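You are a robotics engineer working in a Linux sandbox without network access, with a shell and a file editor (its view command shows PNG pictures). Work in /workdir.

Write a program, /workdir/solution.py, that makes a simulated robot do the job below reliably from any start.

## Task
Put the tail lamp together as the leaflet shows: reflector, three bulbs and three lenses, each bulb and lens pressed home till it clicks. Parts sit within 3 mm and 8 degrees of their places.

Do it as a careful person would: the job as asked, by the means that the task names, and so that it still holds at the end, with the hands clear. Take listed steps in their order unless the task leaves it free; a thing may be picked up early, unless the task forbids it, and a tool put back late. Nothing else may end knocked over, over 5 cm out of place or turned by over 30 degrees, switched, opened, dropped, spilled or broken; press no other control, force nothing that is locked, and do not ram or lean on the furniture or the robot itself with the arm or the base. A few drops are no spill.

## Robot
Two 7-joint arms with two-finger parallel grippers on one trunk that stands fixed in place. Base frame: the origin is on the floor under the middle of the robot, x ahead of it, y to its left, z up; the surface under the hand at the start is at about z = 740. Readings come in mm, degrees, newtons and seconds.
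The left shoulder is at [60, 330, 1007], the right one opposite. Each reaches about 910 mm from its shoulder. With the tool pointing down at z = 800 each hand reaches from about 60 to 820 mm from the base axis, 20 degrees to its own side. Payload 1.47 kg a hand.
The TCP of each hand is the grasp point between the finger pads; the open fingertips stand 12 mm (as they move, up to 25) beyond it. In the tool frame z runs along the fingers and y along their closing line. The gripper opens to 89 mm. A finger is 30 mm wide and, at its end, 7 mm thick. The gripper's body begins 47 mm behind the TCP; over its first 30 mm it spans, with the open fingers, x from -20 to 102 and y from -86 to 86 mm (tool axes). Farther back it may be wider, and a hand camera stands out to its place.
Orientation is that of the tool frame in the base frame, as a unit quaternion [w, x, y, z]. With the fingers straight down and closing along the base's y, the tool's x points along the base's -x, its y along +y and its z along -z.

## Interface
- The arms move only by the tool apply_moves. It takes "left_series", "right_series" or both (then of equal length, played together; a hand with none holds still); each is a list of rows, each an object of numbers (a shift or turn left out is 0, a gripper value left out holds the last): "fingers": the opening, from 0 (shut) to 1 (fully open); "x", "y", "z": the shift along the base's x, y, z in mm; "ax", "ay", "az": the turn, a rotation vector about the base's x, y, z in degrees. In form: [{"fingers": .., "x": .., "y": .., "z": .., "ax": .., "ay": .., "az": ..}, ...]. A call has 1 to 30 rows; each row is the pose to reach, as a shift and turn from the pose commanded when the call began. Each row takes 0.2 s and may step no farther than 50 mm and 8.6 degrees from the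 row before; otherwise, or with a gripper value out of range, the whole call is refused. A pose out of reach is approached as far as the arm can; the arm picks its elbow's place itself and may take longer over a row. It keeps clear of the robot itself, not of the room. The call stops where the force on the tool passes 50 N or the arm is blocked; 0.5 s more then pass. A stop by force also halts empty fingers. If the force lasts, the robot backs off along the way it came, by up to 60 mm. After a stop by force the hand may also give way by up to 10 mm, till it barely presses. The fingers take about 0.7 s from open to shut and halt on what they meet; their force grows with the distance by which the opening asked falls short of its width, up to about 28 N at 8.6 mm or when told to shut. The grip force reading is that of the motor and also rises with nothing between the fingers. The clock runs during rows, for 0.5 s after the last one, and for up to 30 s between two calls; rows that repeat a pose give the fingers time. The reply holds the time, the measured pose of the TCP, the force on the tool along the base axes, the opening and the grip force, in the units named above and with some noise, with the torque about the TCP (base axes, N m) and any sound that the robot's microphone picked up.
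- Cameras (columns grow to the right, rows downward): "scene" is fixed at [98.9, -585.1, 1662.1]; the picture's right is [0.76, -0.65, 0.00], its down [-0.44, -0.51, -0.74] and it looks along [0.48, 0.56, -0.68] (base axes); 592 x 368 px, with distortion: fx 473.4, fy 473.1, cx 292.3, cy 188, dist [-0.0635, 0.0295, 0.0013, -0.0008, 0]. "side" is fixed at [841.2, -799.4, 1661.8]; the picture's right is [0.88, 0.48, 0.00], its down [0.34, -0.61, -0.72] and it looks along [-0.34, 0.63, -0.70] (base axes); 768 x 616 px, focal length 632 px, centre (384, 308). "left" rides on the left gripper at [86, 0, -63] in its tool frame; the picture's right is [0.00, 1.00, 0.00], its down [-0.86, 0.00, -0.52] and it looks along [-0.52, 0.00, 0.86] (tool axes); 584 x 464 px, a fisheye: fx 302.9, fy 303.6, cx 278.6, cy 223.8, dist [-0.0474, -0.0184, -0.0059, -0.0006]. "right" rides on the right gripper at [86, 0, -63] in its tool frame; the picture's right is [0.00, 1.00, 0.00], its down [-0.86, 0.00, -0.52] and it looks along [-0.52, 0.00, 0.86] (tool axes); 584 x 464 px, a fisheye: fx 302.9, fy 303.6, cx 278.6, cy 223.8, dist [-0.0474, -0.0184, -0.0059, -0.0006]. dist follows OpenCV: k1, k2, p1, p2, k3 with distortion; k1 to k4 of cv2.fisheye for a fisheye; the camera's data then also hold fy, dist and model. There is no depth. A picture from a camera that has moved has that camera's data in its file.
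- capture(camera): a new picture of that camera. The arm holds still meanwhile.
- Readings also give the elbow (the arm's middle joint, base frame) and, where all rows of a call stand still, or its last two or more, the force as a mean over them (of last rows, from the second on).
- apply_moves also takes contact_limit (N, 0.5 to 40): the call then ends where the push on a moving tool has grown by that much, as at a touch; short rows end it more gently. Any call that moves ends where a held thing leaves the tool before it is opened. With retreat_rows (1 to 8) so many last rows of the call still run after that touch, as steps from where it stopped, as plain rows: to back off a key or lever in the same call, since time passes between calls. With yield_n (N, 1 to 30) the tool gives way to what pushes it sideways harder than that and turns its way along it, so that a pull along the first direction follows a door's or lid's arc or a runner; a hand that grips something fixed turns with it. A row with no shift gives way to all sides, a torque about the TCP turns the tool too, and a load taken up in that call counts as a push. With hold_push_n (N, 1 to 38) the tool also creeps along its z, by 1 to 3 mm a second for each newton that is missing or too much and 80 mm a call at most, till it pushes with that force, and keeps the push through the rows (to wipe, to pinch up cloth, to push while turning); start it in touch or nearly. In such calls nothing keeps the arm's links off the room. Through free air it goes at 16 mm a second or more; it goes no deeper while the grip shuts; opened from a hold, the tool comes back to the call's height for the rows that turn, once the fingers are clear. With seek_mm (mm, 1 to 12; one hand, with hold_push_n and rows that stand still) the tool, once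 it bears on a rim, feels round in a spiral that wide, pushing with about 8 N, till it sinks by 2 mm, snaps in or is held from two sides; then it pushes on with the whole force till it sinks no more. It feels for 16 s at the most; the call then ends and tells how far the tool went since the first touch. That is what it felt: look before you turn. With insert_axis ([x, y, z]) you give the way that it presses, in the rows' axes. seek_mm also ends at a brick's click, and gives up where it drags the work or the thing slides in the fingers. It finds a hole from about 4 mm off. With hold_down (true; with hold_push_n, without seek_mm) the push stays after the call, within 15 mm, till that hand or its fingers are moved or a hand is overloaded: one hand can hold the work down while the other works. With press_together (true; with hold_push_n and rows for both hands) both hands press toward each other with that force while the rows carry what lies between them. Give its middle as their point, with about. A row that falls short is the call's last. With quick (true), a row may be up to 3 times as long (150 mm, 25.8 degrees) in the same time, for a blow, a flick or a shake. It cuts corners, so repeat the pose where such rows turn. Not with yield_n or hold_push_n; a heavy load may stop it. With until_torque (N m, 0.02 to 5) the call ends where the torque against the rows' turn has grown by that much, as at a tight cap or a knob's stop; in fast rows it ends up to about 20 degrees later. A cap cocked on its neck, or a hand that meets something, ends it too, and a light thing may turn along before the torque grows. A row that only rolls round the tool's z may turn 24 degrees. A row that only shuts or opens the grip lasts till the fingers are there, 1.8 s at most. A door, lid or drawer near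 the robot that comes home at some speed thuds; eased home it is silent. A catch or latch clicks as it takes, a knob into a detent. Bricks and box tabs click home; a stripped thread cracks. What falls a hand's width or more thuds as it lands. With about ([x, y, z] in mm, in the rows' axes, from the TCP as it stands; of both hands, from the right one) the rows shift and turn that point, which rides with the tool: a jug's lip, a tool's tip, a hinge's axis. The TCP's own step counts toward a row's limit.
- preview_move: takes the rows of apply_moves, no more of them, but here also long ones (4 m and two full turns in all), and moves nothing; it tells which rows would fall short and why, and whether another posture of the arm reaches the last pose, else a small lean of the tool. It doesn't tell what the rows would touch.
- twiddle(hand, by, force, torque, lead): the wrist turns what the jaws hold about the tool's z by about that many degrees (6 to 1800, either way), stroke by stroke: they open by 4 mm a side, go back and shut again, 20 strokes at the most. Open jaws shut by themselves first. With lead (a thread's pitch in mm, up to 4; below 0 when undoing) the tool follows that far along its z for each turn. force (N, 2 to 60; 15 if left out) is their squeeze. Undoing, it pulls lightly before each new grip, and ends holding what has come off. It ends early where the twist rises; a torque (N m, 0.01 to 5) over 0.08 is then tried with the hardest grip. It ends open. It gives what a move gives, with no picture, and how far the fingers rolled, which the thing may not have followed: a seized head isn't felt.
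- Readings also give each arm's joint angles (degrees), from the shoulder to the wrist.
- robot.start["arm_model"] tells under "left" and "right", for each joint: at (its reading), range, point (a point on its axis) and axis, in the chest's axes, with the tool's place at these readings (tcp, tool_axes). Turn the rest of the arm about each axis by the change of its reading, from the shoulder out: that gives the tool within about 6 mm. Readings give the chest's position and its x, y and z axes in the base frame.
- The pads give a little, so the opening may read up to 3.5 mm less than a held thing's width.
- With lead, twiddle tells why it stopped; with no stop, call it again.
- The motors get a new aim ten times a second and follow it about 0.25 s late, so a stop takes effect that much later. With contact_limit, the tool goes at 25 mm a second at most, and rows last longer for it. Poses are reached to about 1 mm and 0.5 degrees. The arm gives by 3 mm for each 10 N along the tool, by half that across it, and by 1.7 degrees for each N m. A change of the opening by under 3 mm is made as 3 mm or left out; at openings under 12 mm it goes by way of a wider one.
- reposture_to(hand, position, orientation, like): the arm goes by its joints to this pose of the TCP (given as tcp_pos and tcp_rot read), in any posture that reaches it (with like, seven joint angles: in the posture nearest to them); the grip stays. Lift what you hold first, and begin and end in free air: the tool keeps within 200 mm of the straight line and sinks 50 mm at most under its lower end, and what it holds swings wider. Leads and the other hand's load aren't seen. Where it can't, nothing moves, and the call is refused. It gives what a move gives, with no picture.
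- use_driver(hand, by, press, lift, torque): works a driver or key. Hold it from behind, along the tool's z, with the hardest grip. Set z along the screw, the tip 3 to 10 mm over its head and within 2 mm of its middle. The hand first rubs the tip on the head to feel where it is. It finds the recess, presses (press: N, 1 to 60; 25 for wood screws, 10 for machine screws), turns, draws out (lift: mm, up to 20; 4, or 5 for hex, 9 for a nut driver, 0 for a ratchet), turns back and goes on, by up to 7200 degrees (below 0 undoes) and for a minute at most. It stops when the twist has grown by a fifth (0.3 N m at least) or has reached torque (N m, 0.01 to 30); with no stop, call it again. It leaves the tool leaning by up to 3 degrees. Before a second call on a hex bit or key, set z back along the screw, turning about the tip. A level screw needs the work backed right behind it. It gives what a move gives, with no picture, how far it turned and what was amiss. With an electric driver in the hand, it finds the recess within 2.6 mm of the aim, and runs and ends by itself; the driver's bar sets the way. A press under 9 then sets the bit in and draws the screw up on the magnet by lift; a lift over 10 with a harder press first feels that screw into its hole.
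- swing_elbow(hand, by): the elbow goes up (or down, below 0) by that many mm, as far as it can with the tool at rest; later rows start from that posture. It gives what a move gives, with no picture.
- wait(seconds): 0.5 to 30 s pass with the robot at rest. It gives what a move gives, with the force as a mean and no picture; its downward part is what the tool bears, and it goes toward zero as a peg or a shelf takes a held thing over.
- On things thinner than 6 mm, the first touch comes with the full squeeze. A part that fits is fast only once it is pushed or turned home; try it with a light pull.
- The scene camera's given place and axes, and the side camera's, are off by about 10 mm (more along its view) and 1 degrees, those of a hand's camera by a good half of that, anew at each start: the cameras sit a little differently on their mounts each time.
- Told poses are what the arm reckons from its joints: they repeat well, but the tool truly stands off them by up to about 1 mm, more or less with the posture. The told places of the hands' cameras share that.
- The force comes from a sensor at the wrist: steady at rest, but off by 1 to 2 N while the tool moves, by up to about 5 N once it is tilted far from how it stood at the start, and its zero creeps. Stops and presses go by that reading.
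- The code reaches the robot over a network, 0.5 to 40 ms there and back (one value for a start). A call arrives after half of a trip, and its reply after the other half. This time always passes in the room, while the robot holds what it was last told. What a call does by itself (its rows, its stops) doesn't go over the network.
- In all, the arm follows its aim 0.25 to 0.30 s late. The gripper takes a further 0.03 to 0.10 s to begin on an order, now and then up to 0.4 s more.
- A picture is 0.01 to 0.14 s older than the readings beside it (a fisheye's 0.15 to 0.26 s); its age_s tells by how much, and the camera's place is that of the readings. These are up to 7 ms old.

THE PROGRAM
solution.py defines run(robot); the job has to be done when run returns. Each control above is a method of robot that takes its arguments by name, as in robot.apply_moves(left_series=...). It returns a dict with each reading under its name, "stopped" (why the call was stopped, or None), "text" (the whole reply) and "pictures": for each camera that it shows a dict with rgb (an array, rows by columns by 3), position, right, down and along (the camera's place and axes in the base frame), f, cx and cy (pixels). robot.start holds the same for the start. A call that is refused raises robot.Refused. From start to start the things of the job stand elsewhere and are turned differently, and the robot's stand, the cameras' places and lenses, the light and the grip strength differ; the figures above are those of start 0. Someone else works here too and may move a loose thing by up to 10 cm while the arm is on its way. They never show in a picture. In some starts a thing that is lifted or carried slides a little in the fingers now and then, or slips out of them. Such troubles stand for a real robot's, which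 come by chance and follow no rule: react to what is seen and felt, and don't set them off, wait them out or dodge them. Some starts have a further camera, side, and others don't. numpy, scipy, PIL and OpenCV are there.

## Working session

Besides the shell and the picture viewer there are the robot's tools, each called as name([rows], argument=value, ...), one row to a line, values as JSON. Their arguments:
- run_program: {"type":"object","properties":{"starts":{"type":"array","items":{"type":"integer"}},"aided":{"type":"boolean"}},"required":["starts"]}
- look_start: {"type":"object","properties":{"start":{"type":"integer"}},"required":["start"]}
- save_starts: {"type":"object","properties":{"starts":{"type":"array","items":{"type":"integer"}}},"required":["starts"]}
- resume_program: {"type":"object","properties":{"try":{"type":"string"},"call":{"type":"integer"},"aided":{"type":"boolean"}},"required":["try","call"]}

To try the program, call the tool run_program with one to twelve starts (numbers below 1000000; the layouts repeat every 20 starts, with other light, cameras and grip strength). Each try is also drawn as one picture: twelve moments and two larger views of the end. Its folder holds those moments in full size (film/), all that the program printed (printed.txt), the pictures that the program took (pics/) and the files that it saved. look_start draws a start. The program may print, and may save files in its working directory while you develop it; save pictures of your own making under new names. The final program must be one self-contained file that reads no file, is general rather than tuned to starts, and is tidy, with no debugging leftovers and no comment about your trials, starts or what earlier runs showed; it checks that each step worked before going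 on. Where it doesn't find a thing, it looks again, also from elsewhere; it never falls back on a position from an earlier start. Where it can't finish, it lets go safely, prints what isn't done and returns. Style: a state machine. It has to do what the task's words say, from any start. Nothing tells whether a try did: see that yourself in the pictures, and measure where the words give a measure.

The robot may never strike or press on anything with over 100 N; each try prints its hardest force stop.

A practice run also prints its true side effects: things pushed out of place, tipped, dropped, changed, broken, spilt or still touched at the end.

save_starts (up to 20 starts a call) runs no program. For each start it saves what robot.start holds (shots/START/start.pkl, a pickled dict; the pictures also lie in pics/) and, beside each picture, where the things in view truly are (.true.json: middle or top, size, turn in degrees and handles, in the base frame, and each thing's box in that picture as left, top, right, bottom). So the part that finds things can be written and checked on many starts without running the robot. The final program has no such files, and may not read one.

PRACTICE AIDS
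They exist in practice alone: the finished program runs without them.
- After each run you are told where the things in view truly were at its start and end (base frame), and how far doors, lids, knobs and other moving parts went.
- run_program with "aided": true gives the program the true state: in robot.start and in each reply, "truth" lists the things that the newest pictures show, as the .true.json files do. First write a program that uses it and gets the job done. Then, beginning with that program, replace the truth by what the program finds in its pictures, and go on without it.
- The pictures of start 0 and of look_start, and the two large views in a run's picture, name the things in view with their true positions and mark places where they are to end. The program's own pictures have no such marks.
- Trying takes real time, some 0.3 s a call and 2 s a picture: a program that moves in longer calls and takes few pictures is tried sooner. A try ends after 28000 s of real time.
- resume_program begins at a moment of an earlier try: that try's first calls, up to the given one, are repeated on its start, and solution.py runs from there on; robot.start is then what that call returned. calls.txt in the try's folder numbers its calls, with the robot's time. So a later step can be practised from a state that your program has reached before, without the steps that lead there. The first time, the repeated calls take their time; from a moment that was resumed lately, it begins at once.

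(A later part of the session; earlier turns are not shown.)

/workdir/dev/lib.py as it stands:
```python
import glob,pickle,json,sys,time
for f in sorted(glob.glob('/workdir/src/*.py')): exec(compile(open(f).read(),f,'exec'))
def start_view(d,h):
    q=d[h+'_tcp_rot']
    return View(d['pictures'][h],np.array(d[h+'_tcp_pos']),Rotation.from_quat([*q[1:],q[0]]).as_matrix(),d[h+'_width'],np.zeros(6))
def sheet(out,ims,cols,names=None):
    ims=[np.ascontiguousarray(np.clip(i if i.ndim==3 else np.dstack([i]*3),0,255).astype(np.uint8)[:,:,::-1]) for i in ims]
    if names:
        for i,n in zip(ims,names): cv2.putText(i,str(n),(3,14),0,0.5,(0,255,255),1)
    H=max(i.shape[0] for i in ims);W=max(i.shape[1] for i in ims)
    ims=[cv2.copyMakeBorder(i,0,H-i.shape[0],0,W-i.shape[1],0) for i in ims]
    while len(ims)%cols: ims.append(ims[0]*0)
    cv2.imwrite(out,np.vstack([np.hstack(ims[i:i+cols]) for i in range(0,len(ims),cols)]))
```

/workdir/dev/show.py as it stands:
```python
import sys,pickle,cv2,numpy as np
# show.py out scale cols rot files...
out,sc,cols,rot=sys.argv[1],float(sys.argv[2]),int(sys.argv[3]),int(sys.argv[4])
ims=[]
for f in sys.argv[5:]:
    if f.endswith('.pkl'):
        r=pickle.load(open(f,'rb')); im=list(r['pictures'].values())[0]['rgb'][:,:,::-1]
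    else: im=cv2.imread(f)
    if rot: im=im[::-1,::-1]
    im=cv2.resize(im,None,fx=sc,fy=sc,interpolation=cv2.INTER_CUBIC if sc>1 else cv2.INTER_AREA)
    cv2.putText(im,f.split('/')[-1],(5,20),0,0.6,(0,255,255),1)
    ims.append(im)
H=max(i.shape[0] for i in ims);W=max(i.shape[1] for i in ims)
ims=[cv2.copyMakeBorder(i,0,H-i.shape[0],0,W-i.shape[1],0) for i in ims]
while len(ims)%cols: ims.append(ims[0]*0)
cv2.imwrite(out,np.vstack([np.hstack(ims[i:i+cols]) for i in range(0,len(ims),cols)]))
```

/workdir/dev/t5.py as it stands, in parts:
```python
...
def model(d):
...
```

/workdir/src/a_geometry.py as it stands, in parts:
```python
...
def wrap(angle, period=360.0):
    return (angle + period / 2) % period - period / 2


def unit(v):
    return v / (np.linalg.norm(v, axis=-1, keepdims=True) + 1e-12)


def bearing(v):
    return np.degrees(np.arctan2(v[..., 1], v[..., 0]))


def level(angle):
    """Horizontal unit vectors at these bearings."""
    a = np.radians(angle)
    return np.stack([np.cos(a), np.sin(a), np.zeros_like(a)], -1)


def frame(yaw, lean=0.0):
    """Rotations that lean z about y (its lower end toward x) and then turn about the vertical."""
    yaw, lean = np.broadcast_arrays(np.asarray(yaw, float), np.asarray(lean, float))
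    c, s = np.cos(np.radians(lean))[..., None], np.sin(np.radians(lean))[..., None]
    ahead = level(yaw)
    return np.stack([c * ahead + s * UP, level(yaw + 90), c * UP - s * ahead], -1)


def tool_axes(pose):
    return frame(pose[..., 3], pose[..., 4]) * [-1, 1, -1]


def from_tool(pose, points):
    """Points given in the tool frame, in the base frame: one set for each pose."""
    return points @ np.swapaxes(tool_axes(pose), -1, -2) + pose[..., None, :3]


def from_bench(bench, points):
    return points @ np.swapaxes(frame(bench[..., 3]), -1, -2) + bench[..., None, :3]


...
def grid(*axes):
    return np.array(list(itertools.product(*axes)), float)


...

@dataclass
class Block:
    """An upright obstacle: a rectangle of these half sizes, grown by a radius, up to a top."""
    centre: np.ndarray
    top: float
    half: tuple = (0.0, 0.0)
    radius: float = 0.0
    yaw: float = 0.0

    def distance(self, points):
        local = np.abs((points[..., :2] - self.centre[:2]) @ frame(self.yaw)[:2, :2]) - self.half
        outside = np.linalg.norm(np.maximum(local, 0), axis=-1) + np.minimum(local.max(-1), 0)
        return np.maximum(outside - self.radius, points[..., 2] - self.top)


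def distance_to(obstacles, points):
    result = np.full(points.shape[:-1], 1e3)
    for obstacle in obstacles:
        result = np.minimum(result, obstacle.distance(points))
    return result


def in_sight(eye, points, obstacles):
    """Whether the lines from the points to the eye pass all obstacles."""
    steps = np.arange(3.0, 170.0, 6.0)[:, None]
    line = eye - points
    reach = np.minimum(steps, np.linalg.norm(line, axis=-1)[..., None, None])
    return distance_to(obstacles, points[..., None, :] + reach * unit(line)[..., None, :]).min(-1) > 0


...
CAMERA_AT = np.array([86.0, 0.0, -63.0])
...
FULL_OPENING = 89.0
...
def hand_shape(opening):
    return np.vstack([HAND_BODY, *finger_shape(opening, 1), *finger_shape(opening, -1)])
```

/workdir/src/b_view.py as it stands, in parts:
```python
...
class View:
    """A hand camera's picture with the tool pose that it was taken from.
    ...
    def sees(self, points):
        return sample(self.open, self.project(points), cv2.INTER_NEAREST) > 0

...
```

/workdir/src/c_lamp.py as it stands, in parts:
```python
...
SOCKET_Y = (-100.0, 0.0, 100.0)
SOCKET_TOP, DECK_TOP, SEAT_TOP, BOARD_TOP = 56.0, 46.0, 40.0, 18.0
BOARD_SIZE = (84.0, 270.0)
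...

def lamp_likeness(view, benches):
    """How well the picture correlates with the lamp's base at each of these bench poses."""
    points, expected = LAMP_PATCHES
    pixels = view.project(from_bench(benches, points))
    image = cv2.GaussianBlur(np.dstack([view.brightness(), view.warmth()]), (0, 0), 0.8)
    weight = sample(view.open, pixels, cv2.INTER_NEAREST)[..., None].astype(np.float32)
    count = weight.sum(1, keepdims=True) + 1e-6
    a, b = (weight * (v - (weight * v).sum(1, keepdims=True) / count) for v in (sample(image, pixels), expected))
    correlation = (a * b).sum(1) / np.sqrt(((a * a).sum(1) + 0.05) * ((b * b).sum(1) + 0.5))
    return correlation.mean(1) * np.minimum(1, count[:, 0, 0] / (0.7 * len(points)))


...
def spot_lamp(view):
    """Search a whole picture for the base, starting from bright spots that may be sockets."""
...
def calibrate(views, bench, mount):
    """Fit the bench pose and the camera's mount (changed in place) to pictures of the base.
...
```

View /workdir/pics/v1.png

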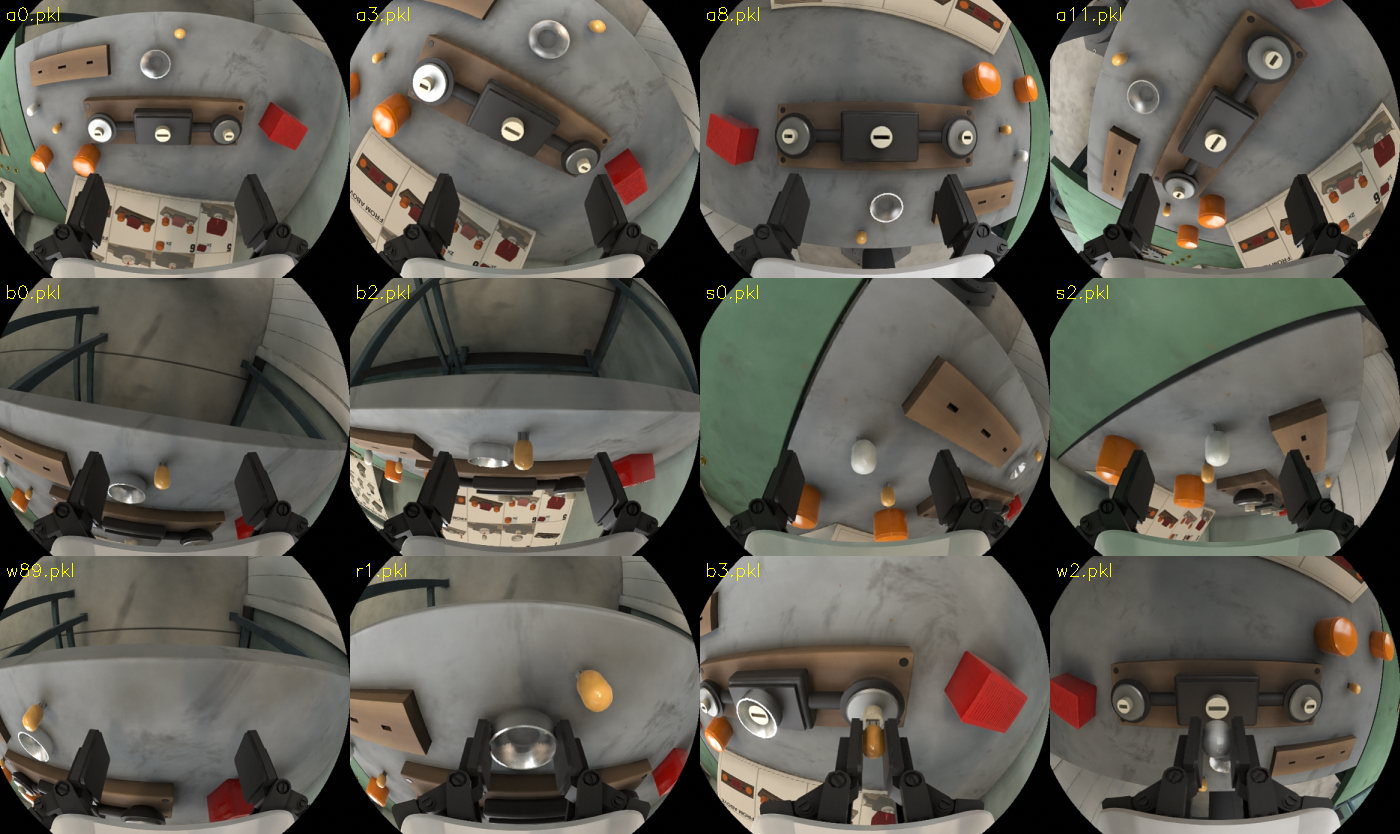

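```bash
cd /workdir && df -h . | tail -1 && cat > src/f_hand.py <<'E'
# ---------------------------------------------------------------- the arms

class Trouble(Exception):
    """A step did not go as planned."""


class Hand:
    """One arm: its readings, what it can reach, and how it moves."""

    def __init__(self, robot, side):
        self.robot, self.side = robot, side
        self.sign = 1 if side == "left" else -1
        start = robot.start
        shoulder = start["arm_model"][side]["point"][0]
        self.shoulder = np.array(start["chest position"]) + shoulder @ np.array(start["chest axes"])
        self.mount = np.zeros(6)
        self.bench = None
        self.load = None
        self.parked = False
        self.picture = start["pictures"][side]
        twist = 180 + self.sign * start[side + "_joint angles"][6]
        self.pose = np.array([0, 0, 0, twist + bearing(start[side + "_tcp_pos"] - self.shoulder), 0])
        self.read(start)

    def read(self, reply):
        value = lambda name: np.array(reply[f"{self.side}_{name}"], float)
        self.position, self.force, self.opening = value("tcp_pos"), value("force"), float(value("width"))
        self.moment, self.joints = value("moment"), value("joint angles")
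        self.axes = Rotation.from_quat(np.roll(value("tcp_rot"), -1)).as_matrix()
        yaw = self.pose[3] + wrap(bearing(self.axes[:, 1]) - 90 - self.pose[3])
        self.pose = np.array([*self.position, yaw, np.degrees(np.arctan2(-self.axes[2, 0], -self.axes[2, 2]))])
        self.stopped, self.heard = reply.get("stopped"), str(reply.get("heard") or "")

    def view(self):
        self.picture = self.robot.capture(camera=self.side)["pictures"][self.side]
        return View(self.picture, self.position, self.axes, self.opening, self.mount)

    def posture(self, poses):
        """With the elbow up: the wrist's distance from the shoulder, its bend and the tool's twist."""
        tool = tool_axes(poses)
        along = tool[..., 2]
        forearm = flange = poses[..., :3] - 247 * along - self.shoulder
        for _ in range(3):
            outward = unit(forearm - along * dot(forearm, along)[..., None])
            wrist = flange - 76 * outward
            stretch = np.linalg.norm(wrist, axis=-1)
            drop = np.arccos(np.clip((stretch ** 2 + 351.2 ** 2 - 297.7 ** 2) / (2 * 351.2 * stretch), -1, 1))
            rise = np.degrees(np.arcsin(wrist[..., 2] / stretch) - drop) - 12.75
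            forearm = frame(bearing(wrist), rise)[..., 0]
        bend = np.degrees(np.arcsin(dot(np.cross(forearm, along), level(bearing(wrist) + 90))))
        roughly = poses[..., 3] - bearing(wrist)
        twist = np.degrees(np.arctan2(-dot(outward, tool[..., 1]), -dot(outward, tool[..., 0])))
        return stretch, bend, roughly + wrap(twist - roughly)

    def ease(self, poses):
        """How far these poses are from the arm's limits, in mm or half degrees; below 0 is beyond them."""
        stretch, bend, twist = self.posture(poses)
        return np.minimum.reduce([638 - stretch, stretch - 230, 2 * (bend - 12), 2 * (166 - np.abs(twist - 180))])

    def unwound(self, poses):
        """The same poses, with the yaws counted so that the last joint stays in its range."""
        poses = poses.copy()
        poses[..., 3] -= 360 * np.floor(self.posture(poses)[2] / 360)
        return poses

    def drawn_in(self, poses):
        """The poses, brought toward the shoulder where they lie too far out."""
        poses = poses.copy()
        for _ in range(4):
            excess = np.maximum(self.posture(poses)[0] - 640, 0)
            poses[..., :3] -= excess[..., None] * level(bearing(poses - np.r_[self.shoulder, 0, 0]))
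        return poses

    def shape(self):
        points = hand_shape(self.opening)
        return points if self.load is None else np.vstack([points, self.load.surface()])

    def send(self, rows, **options):
        self.parked = False
        self.read(self.robot.apply_moves(**{self.side + "_series": rows}, **options))

    def follow(self, path, **options):
        """Go through these poses, one a row, and come to rest at the last."""
        path = np.vstack([path, path[-1]])
        position, axes = self.position, self.axes
        for piece in np.array_split(path, -(-len(path) // 30)):
            turns = Rotation.from_matrix(tool_axes(piece) @ axes.T).as_rotvec(degrees=True)
            self.send([row(shift, turn) for shift, turn in zip(piece[:, :3] - position, turns)], **options)
            if self.stopped:
                return
            position, axes = piece[-1, :3], tool_axes(piece[-1])

    def move(self, goal, step=20.0):
        """A straight move through free air, made up once if it falls short."""
        for _ in range(2):
            self.follow(line(self.pose, goal, step))
            if self.stopped:
                raise Trouble(f"the {self.side} hand met something")
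            if np.linalg.norm(self.position - goal[:3]) < 2 and np.abs(self.pose - goal)[3:].max() < 1:
                return
        raise Trouble(f"the {self.side} hand doesn't get there")

    def feel_to(self, goal, limit, step=4.0):
        """A slow straight move that ends at a touch; returns whether there was one."""
        self.follow(line(self.pose, goal, step), contact_limit=limit)
        return bool(self.stopped)

    def travel(self, goal, obstacles):
        """Up, across and down to a pose, no higher than the obstacles ask for."""
        shape, start = self.shape(), self.pose
        routes = []
        for height in np.arange(0, 300, 20):
            ends = [np.r_[pose[:2], max(pose[2], min(start[2], goal[2]) + height), pose[3:]] for pose in (start, goal)]
            across = np.vstack([ends[0], line(*ends, 32.0)])
            upright = np.sin(np.linspace(0, np.pi, len(across))) * min(1, abs(goal[3] - start[3]) / 120)
            across[:, 4] *= 1 - upright
            across = self.drawn_in(across)
            fine = np.vstack([line(a, b, 10.0) for a, b in zip(across, across[1:])])
            routes.append((distance_to(obstacles, from_tool(fine, shape)).min(), across))
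            if routes[-1][0] > 18:
                break
        clearance, across = max(routes, key=lambda route: min(route[0], 18))
        if clearance < 0:
            raise Trouble(f"the {self.side} hand has no free way")
        stations = [start, across[0], *across, across[-1], goal]
        steps = [20.0, 20.0] + [40.0] * (len(across) - 1) + [20.0, 20.0]
        self.follow(np.vstack([line(a, b, step) for a, b, step in zip(stations, stations[1:], steps)]))
        if self.stopped:
            raise Trouble(f"the {self.side} hand met something")
        self.lift_elbow()
        if np.linalg.norm(self.position - goal[:3]) > 2 or np.abs(self.pose - goal)[3:].max() > 1:
            self.move(goal)

    def lift_elbow(self):
        if abs(self.joints[2]) > 25:
            self.read(self.robot.swing_elbow(hand=self.side, by=300))

    def open_to(self, width):
        self.send([{"fingers": float(np.clip(width / FULL_OPENING, 0, 1))}])

    def viewpoints(self, target, spots, obstacles, elevations, distances, margin):
        """The poses, clear of the obstacles, from which the camera sees these spots round a target.

        Each comes with its bearing, elevation, distance and the tool's yaw off that bearing.
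        """
        sights = grid(np.arange(0, 360, 12), elevations, distances, (-24, 0, 24), np.arange(-40, 41, 10))
        eyes = target - sights[:, 2:3] * frame(sights[:, 0], -sights[:, 1])[..., 0]
        poses = np.c_[eyes, sights[:, 0] + sights[:, 3], sights[:, 4]]
        poses[:, :3] -= tool_axes(poses) @ CAMERA_AT
        poses = self.unwound(poses)
        own = View(self.picture, np.zeros(3), np.eye(3), FULL_OPENING, self.mount)
        good = (self.ease(poses) > 4) & own.sees((spots - poses[:, None, :3]) @ tool_axes(poses)).all(1)
        good[good] = in_sight(eyes[good, None], spots, obstacles).all(1)
        good[good] = distance_to(obstacles, from_tool(poses[good], hand_shape(FULL_OPENING))).min(1) > margin
        return poses[good], sights[good, :4]


def row(shift=(0, 0, 0), turn=(0, 0, 0)):
    return dict(zip(("x", "y", "z", "ax", "ay", "az"), map(float, (*shift, *turn))))


def line(start, goal, step):
    """The poses after start up to goal, at most this many mm and 7 degrees apart."""
    change = goal - start
    count = int(np.ceil(max(np.linalg.norm(change[:3]) / step, np.linalg.norm(change[3:]) / 7, 1)))
    return start + np.arange(1, count + 1)[:, None] / count * change
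E
python3 - <<'E'
s=open('/workdir/src/a_geometry.py').read()
s=s.replace('''def bearing(v):''','''def dot(a, b):
    return (a * b).sum(-1)


def bearing(v):''')
s=s.replace('''def distance_to(obstacles, points):''','''@dataclass
class Slope:
    """A sheet that leans back from a foot line, with everything behind it."""
    foot: np.ndarray
    yaw: float
    half_width: float
    steepness: float = 60.0

    def distance(self, points):
        local = (points - self.foot) @ frame(self.yaw, self.steepness)
        return np.maximum(local[..., 2], np.abs(local[..., 1]) - self.half_width)


def distance_to(obstacles, points):''')
open('/workdir/src/a_geometry.py','w').write(s)
E
cat > dev/t7.py <<'E'
from lib import *
class Rb: pass
for s in (0,3,6,9,19):
    r=Rb(); r.start=pickle.load(open(f'shots/{s}/start.pkl','rb'))
    for side in('left','right'):
        h=Hand(r,side); print(s,side,h.shoulder.round(),h.pose.round(1),np.round(h.posture(h.pose),1),h.joints)
import re
for f in ['runs/004_start0/%s.pkl'%n for n in('a0','a3','a5','a8','a11','b0','b2','s0','s2','r0','r2')]:
    d=pickle.load(open(f,'rb')); side=list(d['pictures'])[0]; h=Hand(r,side); h.read(d['last']); p=h.unwound(h.pose); print(side,p.round(),np.round(h.posture(p),1),180+h.sign*h.joints[6],h.joints)
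E
python3 dev/t7.py
```

```text
/dev/vda        252G  1.6G   80G   2% /
0 left [  60.  330. 1007.] [ 4.3670e+02  1.5120e+02  1.0462e+03 -1.0000e-01 -1.0000e-01] [445.5  75.5  25.2] [  82.8  -19.8  -49.3  116.1  -15.2   77.7 -141.5]
0 right [  60. -330. 1007.] [ 350.6 -605.5 1105.1   -0.    -0. ] [473.6  85.1  43.4] [-40.8 -14.6  -2.2 109.5  -0.6  85.1 137.1]
3 left [  60.  330. 1007.] [ 389.8  508.5 1084.7  360.1    0. ] [441.3  82.3 331.7] [-58.7 -22.4  24.3 117.5   9.   83.1 143. ]
3 right [  60. -330. 1007.] [ 389.8   37.4 1095.7  360.    -0. ] [535.8  84.8 311.9] [  42.3    3.3    6.    91.9   -0.3   84.7 -131.7]
6 left [  60.  330. 1007.] [ 418.7  197.2 1047.3    0.    -0. ] [420.1  76.1  20.3] [  38.5  -19.6  -15.4  122.7   -5.3   76.3 -154.9]
6 right [  60. -330. 1007.] [ 4.4240e+02 -1.3480e+02  1.0277e+03  3.6000e+02 -1.0000e-01] [443.7  72.5 333. ] [  54.7  -10.5  -25.5  117.    -4.6   72.7 -149. ]
9 left [  60.  330. 1007.] [ 424.4  352.3 1010.5  360.    -0. ] [382.3  70.5 356.5] [-44.9 -27.2  34.8 130.7  15.9  72.8 162. ]
9 right [  60. -330. 1007.] [ 505.9  -81.2 1049.   360.     0. ] [521.9  77.8 330.8] [   2.1    7.    29.2   96.    -3.6   77.9 -148.2]
19 left [  60.  330. 1007.] [ 422.7  188.9 1020.1   -0.    -0. ] [407.1  71.5  21.3] [  38.6  -17.9  -15.3  125.7   -4.9   71.7 -154.4]
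19 right [  60. -330. 1007.] [ 601.9 -269.3 1000.1  360.1    0. ] [527.4  72.  353.7] [ -53.3   41.3   83.4   91.9  -41.2   84.2 -147. ]
left [640.  60. 954.   0.  -0.] [597.4  75.4  25.1] 24.69999999999999 [  25.5   35.7   -1.    69.1    0.8   75.3 -155.3]
left [683.  56. 886.  30.   0.] [617.4  72.5  53.8] 51.400000000000006 [  27.4   49.    -6.7   58.5    5.2   72.9 -128.6]
left [690.  52. 885.  90.  -0.] [625.2  74.5 113.6] 108.7 [ 31.1  52.3 -14.7  53.6  12.   75.4 -71.3]
left [651.  60. 878. 180. -30.] [479.6  18.4 231.4] 194.6 [ 68.7  35.3 -45.4 108.4  23.1  20.4  14.6]
left [687.  66. 886. 300.   0.] [615.9  72.  322.6] 305.3 [ 47.8  58.7 -52.2  57.4  43.4  80.7 125.3]
left [500.  71. 800.  10.   0.] [435.8  39.6  40.7] 24.30000000000001 [  66.1   26.6  -37.2  118.    23.4   42.7 -155.7]
left [520.  71. 785.   0.  30.] [373.6  -0.   79.5] 33.599999999999994 [  79.9   30.1  -43.9  136.4   10.6   -1.4 -146.4]
right [ 640. -220.  800.   30.    0.] [515.7  47.7  19.3] 14.699999999999989 [  2.4  34.8   9.7  97.8  -7.3  48.1 165.3]
right [ 640. -240.  801.   60.   20.] [469.3  27.4  78.8] 59.2 [-24.9  33.3  32.  111.8   0.4  28.5 120.8]
right [647.   6. 954.  60.   0.] [631.4  82.9  30.2] 25.80000000000001 [ 22.8  48.2  14.9  49.4 -11.2  83.5 154.2]
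right [665. -65. 878.  50.  20.] [522.4  35.4  39.3] 28.69999999999999 [  4.3  32.2  20.5  96.5  -1.9  35.6 151.3]
```

```bash
cd /workdir && python3 - <<'E'
s=open('src/c_lamp.py').read()
s=s.replace('''def lamp_likeness(view, benches):''','''def lamp_blocks(bench):
    """The table and the base as obstacles."""
    shapes = [(0, 0, (3000, 3000), 0), (0, BOARD_TOP, np.divide(BOARD_SIZE, 2), 0), (0, DECK_TOP, (24, 40), 0),
              (0, SEAT_TOP, (7, 100), 0), (0, SOCKET_TOP - 0.5, (0, 0), 11)]
    shapes += [(y, top, (0, 0), radius) for y in SOCKET_Y[::2] for top, radius in ((DECK_TOP, 28), (SOCKET_TOP - 0.5, 8))]
    return [Block(from_bench(bench, np.array([[0, y, 0]]))[0], bench[2] + top, half, radius, bench[3])
            for y, top, half, radius in shapes]


def work_bounds(bench):
    """What lies beyond the place of work isn't looked at, so the hands keep out of it."""
    return [Block(from_bench(bench, np.array([[x, y, 0]]))[0], bench[2] + top, half, 0, bench[3])
            for x, y, top, half in ((300, 790, 600, (550, 300)), (300, -790, 600, (550, 300)), (650, 0, 600, (300, 900)),
                                    (300, 730, 110, (550, 300)), (300, -730, 110, (550, 300)))]


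def lamp_likeness(view, benches):''')
open('src/c_lamp.py','w').write(s)
E
cat > src/h_job.py <<'E'
# ---------------------------------------------------------------- the job

class Assembly:
    """The state machine: each state is a method that returns the next state."""

    def __init__(self, robot):
        self.robot = robot
        self.hands = [Hand(robot, side) for side in ("left", "right")]
        self.workers = []
        self.hand = self.bench = None
        self.parts, self.fitted, self.fixtures = [], [], None
        self.views = []

    def run(self):
        state = self.find_lamp
        while state:
            state = state()

    def obstacles(self, *without):
        known = lamp_blocks(self.bench) + work_bounds(self.bench)
        if self.fixtures is None:
            sheet = Slope(from_bench(self.bench, np.array([[120, 0, 0]]))[0], self.bench[3], 600)
            return known + [sheet, Block(self.bench[:3], self.bench[2] + SOCKET_TOP - 1, (600, 600))]
        return known + self.fixtures + [part.block() for part in self.parts + self.fitted if part not in without]

    def park(self, hand):
        """Draw a hand back above the table, out of the other's way."""
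        if hand.parked:
            return
        away = bearing(self.bench[:3] - hand.shoulder) + (10 if hand.sign > 0 else -35)
        goal = np.r_[(hand.shoulder + 350 * level(away))[:2], self.bench[2] + 310, away, 0]
        goal[3] += np.clip(hand.pose[3] - away, 25, 335)
        hand.travel(goal, self.obstacles())
        hand.parked = True

    def use(self, hand):
        for other in self.hands:
            if other is not hand:
                self.park(other)
        self.hand = hand

    def look_like(self, target, spots, wish, margin):
        """A picture from as near as may be to a wished bearing, elevation, distance, yaw and pitch."""
        hand, obstacles = self.hand, self.obstacles()
        poses, sights = hand.viewpoints(target, spots, obstacles, (45, 55, 65, 75, 85), (wish[2], wish[2] + 40), margin)
        if not len(poses):
            raise Trouble("there is no place to look from")
        off = np.c_[sights, poses[:, 4]] - wish
        off[:, 0] = wrap(off[:, 0] - bearing(target - hand.shoulder))
        hand.travel(poses[np.argmin(off ** 2 @ [0.3, 1, 0.2, 0.3, 1])], obstacles)
        return hand.view()

    def find_lamp(self):
        """Tilt the hand cameras toward the table till one of them shows the lamp's base."""
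        for turn in (0, 45, -90):
            for hand in self.hands:
                goal = hand.pose.copy()
                goal[3:] = goal[3] + turn, 15
                if hand.ease(goal) > -60:
                    hand.follow(line(hand.pose, goal, 20))
                self.bench, likeness = spot_lamp(hand.view())
                print(hand.side, self.bench, likeness)
                if likeness > 0.62:
                    distance = lambda hand: np.linalg.norm(self.bench[:2] - hand.shoulder[:2])
                    self.workers = sorted((hand for hand in self.hands if distance(hand) < 860), key=distance)[::-1]
                    return self.calibrate_hands
        return None

    def calibrate_hands(self):
        """Each hand looks at the base from all round, and then over its side of the table."""
        wishes = [(24, 55, 250, 0, 20), (60, 55, 220, 24, 0), (130, 75, 220, -24, -10), (180, 85, 220, 0, -30),
                  (230, 75, 220, 24, -10), (300, 55, 220, -24, 0)]
        for hand in self.workers:
            self.use(hand)
            sockets = from_bench(self.bench, grid([0], SOCKET_Y, [SOCKET_TOP]))
            order = 1 if hand.posture(hand.pose)[2] < 180 else -1
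            views = [self.look_like(sockets[1], sockets, wish, 30) for wish in wishes[::order]]
            hand.bench, share = calibrate(views, self.bench, hand.mount)
            print(hand.side, hand.bench.round(2), hand.mount.round(2), share)
            self.bench = hand.bench
            self.views += views
            for y in (-250, 250):
                target = from_bench(self.bench, np.array([[-10, y, 0]]))[0]
                if hand is min(self.workers, key=lambda hand: np.linalg.norm(target - hand.shoulder)):
                    spots = target + grid([-70, 70], [-70, 70], [SOCKET_TOP])
                    self.views += [self.look_like(target, spots, wish, 30)
                                   for wish in [(280, 65, 260, 0, 0), (180, 85, 280, 0, -20), (40, 65, 260, 0, 10)][::order]]
                    order = -order
        return None


def run(robot):
    Assembly(robot).run()
E
cat > dev/overlay.py <<'E'


# ======== development overlay ========
import pickle, sys, time
np.set_printoptions(suppress=True, linewidth=200, precision=2)
RECORD = []
_view = Hand.view
def _rec_view(self):
    v = _view(self)
    f = sys._getframe(1); names = []
    while f and len(names) < 4: names.append(f.f_code.co_name); f = f.f_back
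    RECORD.append(dict(side=self.side, picture={k: x for k, x in self.picture.items() if k != 'rgb'}, png=cv2.imencode('.png', v.rgb)[1],
                       position=v.position, axes=v.axes, opening=v.opening, mount=self.mount, tag='/'.join(names), pose=self.pose.copy(),
                       truth=self.robot.truth, load=None if self.load is None else (self.load.kind.name, self.load.foot.copy(), self.load.axes.copy())))
    v.number = len(RECORD) - 1
    return v
Hand.view = _rec_view
class Proxy:
    def __init__(s, r): s.r = r; s.start = r.start; s.Refused = r.Refused; s.truth = r.start.get('truth'); s.n = 0; s.log = open('log.txt', 'w')
    def __getattr__(s, name):
        def call(**kw):
            rep = getattr(s.r, name)(**kw); s.n += 1
            if name == 'capture':
                s.truth = rep.get('truth'); print(s.n, 'capture', len(RECORD), file=s.log); return rep
            side = kw.get('hand') or ('left' if 'left_series' in kw else 'right')
            f = sys._getframe(1); names = []
            while f and len(names) < 5: names.append(f.f_code.co_name); f = f.f_back
            extra = [l for l in rep['text'].split('\n') if not l.startswith(('left', 'right', 'chest', 'clock')) and 'changed by as much' not in l]
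            g = lambda k: np.array(rep[side + '_' + k])
            print(s.n, rep['clock'], '/'.join(n for n in names if n not in ('send', 'run', 'follow')), side[0], g('tcp_pos'), 'F', g('force'), 'M', g('moment'), 'w', g('width'), 'j', g('joint angles').round().astype(int), extra or '', file=s.log, flush=True)
            return rep
        return call
def run(robot):
    p = Proxy(robot); job = Assembly(p); t = time.time()
    try: job.run()
    finally:
        pickle.dump(dict(views=RECORD, benches={h.side: h.bench for h in job.hands}), open('record.pkl', 'wb'))
        print('calls', p.n, 'views', len(RECORD), 'real', round(time.time() - t))
E
cat > dev/build.sh <<'E'
#!/bin/bash
# build.sh [overlay files...]
cd /workdir
python3 - "$@" <<'P'
import glob,sys
parts=[open(f).read().strip('\n') for f in sorted(glob.glob('src/*.py'))]
s='\n\n\n'.join(parts)+'\n'
for f in sys.argv[1:]: s+=open(f).read()
compile(s,'solution.py','exec')
open('solution.py','w').write(s); print(len(s.split('\n')),'lines')
P
E
chmod +x dev/build.sh; dev/build.sh dev/overlay.py
```

```text
700 lines
```

run_program(starts=[0,3], aided=true)

```text
start 0: the program crashed; ended at 4 s after 3 calls; force stops 0; side effects: none; picture: runs/008_start0/film.png
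truly, at the start (base frame, mm): reflector bowl middle [594.0, 38.0, 748.0], turned -175.0 degrees; stop lamp bulb middle [656.0, -214.0, 758.0], turned 91.0 degrees; tail lamp lens middle [686.0, 278.0, 765.0], turned 72.0 degrees; indicator bulb middle [548.0, 71.0, 755.0], turned 94.0 degrees; indicator bulb middle [701.0, -158.0, 755.0], turned 4.0 degrees; indicator lens middle [771.0, -104.0, 765.0], turned 17.0 degrees; indicator lens middle [780.0, -236.0, 765.0], turned 130.0 degrees; bulb holder middle [585.0, -120.0, 748.0], turned -90.0 degrees
truly, at the end (base frame, mm): reflector bowl middle [594.0, 38.0, 748.0], turned -175.0 degrees; stop lamp bulb middle [656.0, -214.0, 758.0], turned 91.0 degrees; tail lamp lens middle [686.0, 278.0, 765.0], turned 72.0 degrees; indicator bulb middle [548.0, 71.0, 755.0], turned 94.0 degrees; indicator bulb middle [701.0, -158.0, 755.0], turned 4.0 degrees; indicator lens middle [771.0, -104.0, 765.0], turned 17.0 degrees; indicator lens middle [780.0, -236.0, 765.0], turned 130.0 degrees; bulb holder middle [585.0, -120.0, 748.0], turned -90.0 degrees
left [684.76  55.59 740.    -1.52] 0.6798541576226078
calls 3 views 1 real 3
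Traceback (most recent call last):
  File "solution.py", line 696, in run
    try: job.run()
         ~~~~~~~^^
  File "solution.py", line 585, in run
    state = state()
  File "solution.py", line 642, in calibrate_hands
    self.use(hand)
    ~~~~~~~~^^^^^^
  File "solution.py", line 607, in use
    self.park(other)
    ~~~~~~~~~^^^^^^^
  File "solution.py", line 601, in park
    hand.travel(goal, self.obstacles())
    ~~~~~~~~~~~^^^^^^^^^^^^^^^^^^^^^^^^
  File "solution.py", line 529, in travel
    raise Trouble(f"the {self.side} hand met something")
<run_path>.Trouble: the left hand met something

start 3: the program ran to its end; ended at 78 s after 34 calls; force stops 0; side effects: none; picture: runs/008_start3/film.png
truly, at the start (base frame, mm): reflector bowl middle [339.0, 554.0, 748.0], turned -17.0 degrees; stop lamp bulb middle [435.0, 427.0, 758.0], turned 50.0 degrees; tail lamp lens middle [248.0, 710.0, 765.0], turned -28.0 degrees; indicator bulb middle [662.0, 453.0, 755.0], turned 82.0 degrees; indicator bulb middle [406.0, 394.0, 755.0], turned 152.0 degrees; indicator lens middle [815.0, 434.0, 765.0], turned 133.0 degrees; indicator lens middle [671.0, 305.0, 765.0], turned -84.0 degrees; lamp leaflet middle [654.0, 707.0, 873.0], turned -37.0 degrees; bulb holder middle [569.0, 258.0, 748.0], turned -45.0 degrees
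truly, at the end (base frame, mm): reflector bowl middle [339.0, 554.0, 748.0], turned -17.0 degrees; stop lamp bulb middle [435.0, 427.0, 758.0], turned 50.0 degrees; tail lamp lens middle [248.0, 710.0, 765.0], turned -28.0 degrees; indicator bulb middle [662.0, 453.0, 755.0], turned 82.0 degrees; indicator bulb middle [406.0, 394.0, 755.0], turned 152.0 degrees; indicator lens middle [815.0, 434.0, 765.0], turned 133.0 degrees; indicator lens middle [671.0, 305.0, 765.0], turned -84.0 degrees; lamp leaflet middle [654.0, 707.0, 873.0], turned -37.0 degrees
left [514.28 451.08 740.    44.8 ] 0.8593645483227617
left [523.28 453.17 740.25  45.02] [ 3.69  7.44 -4.92 -0.35 -0.1  -0.2 ] 0.8489096573208723
calls 34 views 13 real 61
```

```bash
cd /workdir && cut -c1-420 runs/008_start0/log.txt; grep -v capture runs/008_start3/log.txt | sed 's/ F .* j / j /' | cut -c1-330
```

```text
1 1.4 find_lamp l [ 436.5  150.7 1046.6] F [-0.1  0.   0.4] M [ 0.01  0.   -0.01] w 88.8 j [  76  -30  -38  129  -30   66 -130] 
2 capture 0
3 4.1 travel/park/use l [ 426.2  166.5 1045.5] F [-0.2 -0.3  0.2] M [ 0.05 -0.04  0.  ] w 88.8 j [  70  -28  -34  128  -25   70 -133] ['the left forearm leant on something, up to 63 N', 'hardest press of base, trunk or arm so far: 61 N', 'stops so far: 1', 'stopped in row 5 (left hand): the arm was blocked (forearm on something outside); the commanded pose is now the measured one']
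1 1.4 find_lamp l [ 389.3  508.4 1084.5] j [-56 -33  17 130  20  71 135] 
3 5.2 travel/park/use r [ 377.1 -183.2 1050. ] j [  33  -26   -6  128   -3   78 -152] 
4 10.1 travel/look_like/calibrate_hands l [455.9 450.7 913.5] j [-45  -8  27 134   4  53 100] 
5 10.9 lift_elbow/travel/look_like/calibrate_hands l [455.9 450.8 913.6] j [-45  -8  27 134   4  53 100] 
7 14.8 travel/look_like/calibrate_hands l [534.9 427.1 931.4] j [-38   4  31 120 -14  55  85] 
8 15.6 lift_elbow/travel/look_like/calibrate_hands l [534.9 427.1 931.5] j [-38   4  31 120 -14  55  85] 
10 21.1 travel/look_like/calibrate_hands l [475.4 442.8 926.4] j [-36 -17  20 148  14  29 -14] 
12 26.4 travel/look_like/calibrate_hands l [523.4 481.  931.3] j [-35   4  13 119  11  56 -88] 
14 29.9 travel/look_like/calibrate_hands l [466.  417.  913.2] j [-30  -7  17 133   3  53 -98] 
16 35.0 travel/look_like/calibrate_hands l [481.  426.5 971.6] j [ -26  -20   16  142   -5   39 -151] 
18 39.7 travel/look_like/calibrate_hands l [681.3 261.7 928.1] j [ -11   29   25   89  -22   59 -123] 
20 44.1 travel/look_like/calibrate_hands l [667.6 265.7 929.5] j [ -4  30  13  83  -6  68 -49] 
21 47.9 travel/look_like/calibrate_hands l [658.6 269.6 930.6] j [  4  15   3 112  -5  34  10] 
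23 53.7 travel/look_like/calibrate_hands l [690.7 292.4 912.9] j [ 12  35 -12  78   7  67  95] 
25 59.4 travel/look_like/calibrate_hands l [319.5 636.5 912.8] j [-11 -12 -37 136  -8  53 101] 
26 60.3 lift_elbow/travel/look_like/calibrate_hands l [319.6 636.5 912.8] j [-11 -11 -37 136  -8  53 101] 
28 66.7 travel/look_like/calibrate_hands l [316.3 598.1 930.8] j [ -9 -37 -38 156 -37  39  29] 
29 67.8 lift_elbow/travel/look_like/calibrate_hands l [316.1 598.  930.6] j [-24 -32 -23 157 -23  35  19] 
31 72.4 travel/look_like/calibrate_hands l [326.7 602.6 930.3] j [ -2 -19 -42 138 -15  58 -51] 
32 76.2 travel/look_like/calibrate_hands l [338.2 607.4 928.8] j [   8  -25  -47  142  -32   54 -114] 
33 77.6 lift_elbow/travel/look_like/calibrate_hands l [338.5 608.1 929. ] j [ -26  -18  -15  143  -16   48 -127] 
```

View /workdir/runs/008_start0/film.png

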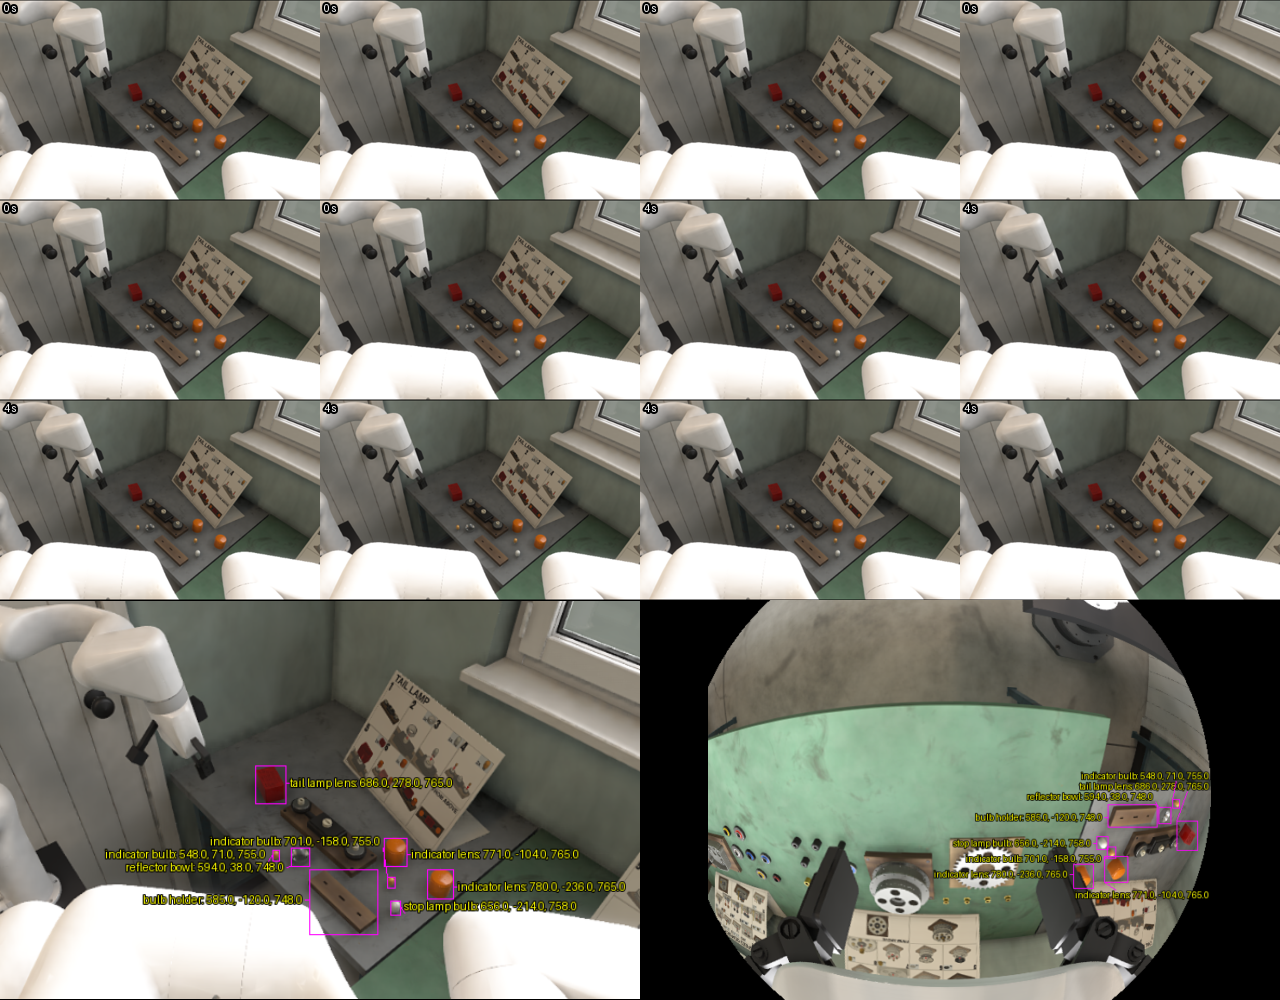

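View /workdir/start0/pics/000_side.png

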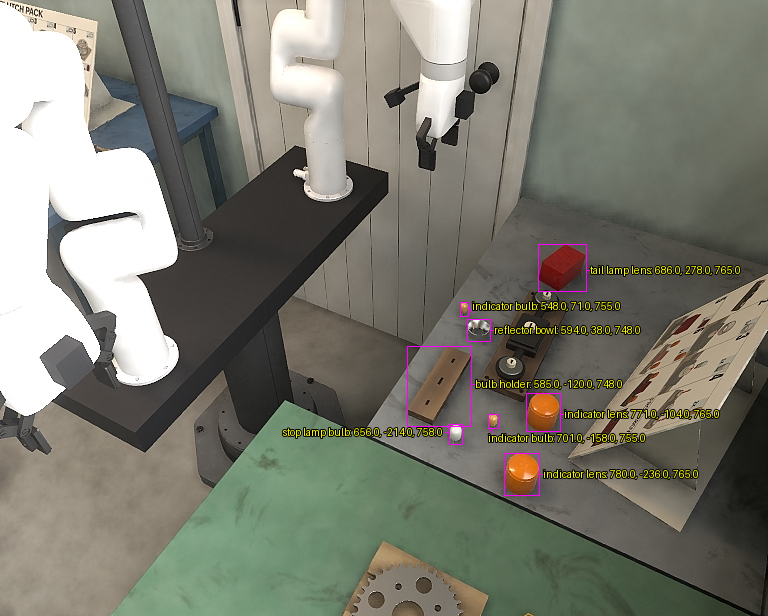

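```bash
cd /workdir && cat > dev/fk.py <<'E'
from lib import *
def fk(model,j):
    P=np.array(model['point']+[model['tcp']],float); A=np.array(model['axis'],float); T=np.array(model['tool_axes'])
    for i in range(7):
        R=Rotation.from_rotvec(A[i]*(j[i]-model['at'][i]),degrees=True)
        P[i+1:]=R.apply(P[i+1:]-P[i])+P[i]; A[i+1:]=R.apply(A[i+1:]) if i<6 else A[i+1:]; T=R.apply(T)
    return P+[0,0,1007],A,T
if __name__=='__main__':
    d=pickle.load(open('shots/0/start.pkl','rb')); m=d['arm_model']['left']
    for j in ([82.8,-19.8,-49.3,116.1,-15.2,77.7,-141.5],[76,-30,-38,129,-30,66,-130],[70,-28,-34,128,-25,70,-133],[79.9,30.1,-43.9,136.4,10.6,-1.4,-146.4]):
        P,A,T=fk(m,j); print(P[3].round(),A[3].round(2),A[4].round(2),P[4].round(),P[7].round())
    for s in range(20):
        d=pickle.load(open(f'shots/{s}/start.pkl','rb')); P,A,T=fk(d['arm_model']['left'],d['left_joint angles'])
        print(s,d['left_elbow'],A[3].round(2),np.round(d['left_joint angles']),d['right_elbow'])
E
python3 dev/fk.py; python3 dev/show.py pics/v1.png 0.6 3 0 shots/{4,9,3,17,7,13}/pics/000_side.png
```

```text
[  91.  401. 1294.] [ 0.56  0.79 -0.26] [-0.76  0.61  0.22] [ 378.  199. 1293.] [ 437.  152. 1046.]
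[  65.  445. 1281.] [ 0.64  0.71 -0.31] [-0.67  0.7   0.24] [ 323.  208. 1271.] [ 434.  148. 1045.]
[  54.  433. 1286.] [ 0.61  0.75 -0.26] [-0.71  0.66  0.24] [ 324.  209. 1277.] [ 422.  163. 1043.]
[ 127.  159. 1242.] [0.6  0.72 0.35] [-0.48 -0.02  0.88] [342. 112. 968.] [520.  71. 785.]
0 [91.1, 401.0, 1294.1] [ 0.56  0.79 -0.26] [  83.  -20.  -49.  116.  -15.   78. -142.] [41.0, -316.2, 1303.9]
1 [15.9, 379.0, 1296.9] [ 0.39  0.92 -0.1 ] [  37.  -22.  -15.  116.   -6.   86. -157.] [142.1, -369.9, 1289.9]
2 [24.0, 418.1, 1289.0] [ 0.2   0.94 -0.27] [  48.  -26.  -38.  126.  -16.   75. -164.] [46.8, -300.1, 1302.9]
3 [43.0, 261.2, 1296.0] [-0.58  0.8   0.16] [-59. -22.  24. 118.   9.  83. 143.] [107.0, -279.0, 1296.1]
4 [43.9, 360.0, 1303.0] [ 0.42  0.9  -0.07] [  39.  -16.  -15.  124.   -4.   72. -154.] [115.9, -476.0, 1259.9]
5 [49.0, 355.0, 1302.9] [ 0.43  0.9  -0.06] [  39.  -15.  -14.  124.   -4.   70. -153.] [140.0, -374.0, 1289.8]
6 [29.1, 372.0, 1300.1] [ 0.4   0.91 -0.09] [  38.  -20.  -15.  123.   -5.   76. -155.] [74.0, -349.0, 1304.0]
7 [44.9, 351.0, 1304.0] [ 0.2   0.98 -0.06] [  25.  -14.  -14.  124.   -4.   70. -167.] [49.1, -348.0, 1304.0]
8 [54.1, 418.9, 1291.1] [ 0.67  0.71 -0.21] [  70.  -26.  -28.  117.  -12.   86. -136.] [77.9, -327.9, 1304.1]
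9 [14.0, 241.2, 1287.1] [-0.22  0.94  0.26] [-45. -27.  35. 131.  16.  73. 162.] [139.9, -302.1, 1292.1]
10 [26.9, 415.9, 1290.1] [ 0.46  0.86 -0.21] [  53.  -26.  -28.  119.  -12.   85. -151.] [132.1, -382.1, 1291.1]
11 [18.9, 416.0, 1289.0] [ 0.43  0.88 -0.21] [  50.  -27.  -27.  124.  -12.   81. -152.] [117.8, -300.1, 1296.9]
12 [-15.9, 420.1, 1279.9] [ 0.37  0.91 -0.2 ] [  40.  -32.  -21.  128.  -12.   82. -156.] [157.1, -349.9, 1288.1]
13 [11.1, 288.9, 1297.9] [-0.58  0.81  0.02] [-38. -22.   2. 116.   1.  87. 144.] [139.9, -271.0, 1288.0]
14 [38.0, 364.8, 1302.1] [ 0.42  0.9  -0.07] [  39.  -17.  -14.  117.   -4.   80. -154.] [129.9, -387.9, 1290.0]
15 [51.0, 366.1, 1301.9] [ 0.21  0.97 -0.11] [  37.  -15.  -26.  125.   -7.   68. -165.] [75.1, -456.9, 1276.1]
16 [21.1, 376.9, 1298.0] [ 0.39  0.91 -0.09] [  37.  -21.  -15.  119.   -6.   82. -156.] [92.9, -392.9, 1295.9]
17 [18.0, 191.0, 1266.9] [-0.27  0.87  0.42] [-58. -35.  46. 129.  25.  78. 157.] [101.1, -305.1, 1301.0]
18 [44.1, 236.9, 1288.8] [-0.19  0.94  0.3 ] [-56. -24.  47. 121.  18.  77. 164.] [51.8, -297.2, 1303.0]
19 [36.1, 367.0, 1301.1] [ 0.41  0.91 -0.08] [  39.  -18.  -15.  126.   -5.   72. -154.] [220.0, -457.2, 1222.9]
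```

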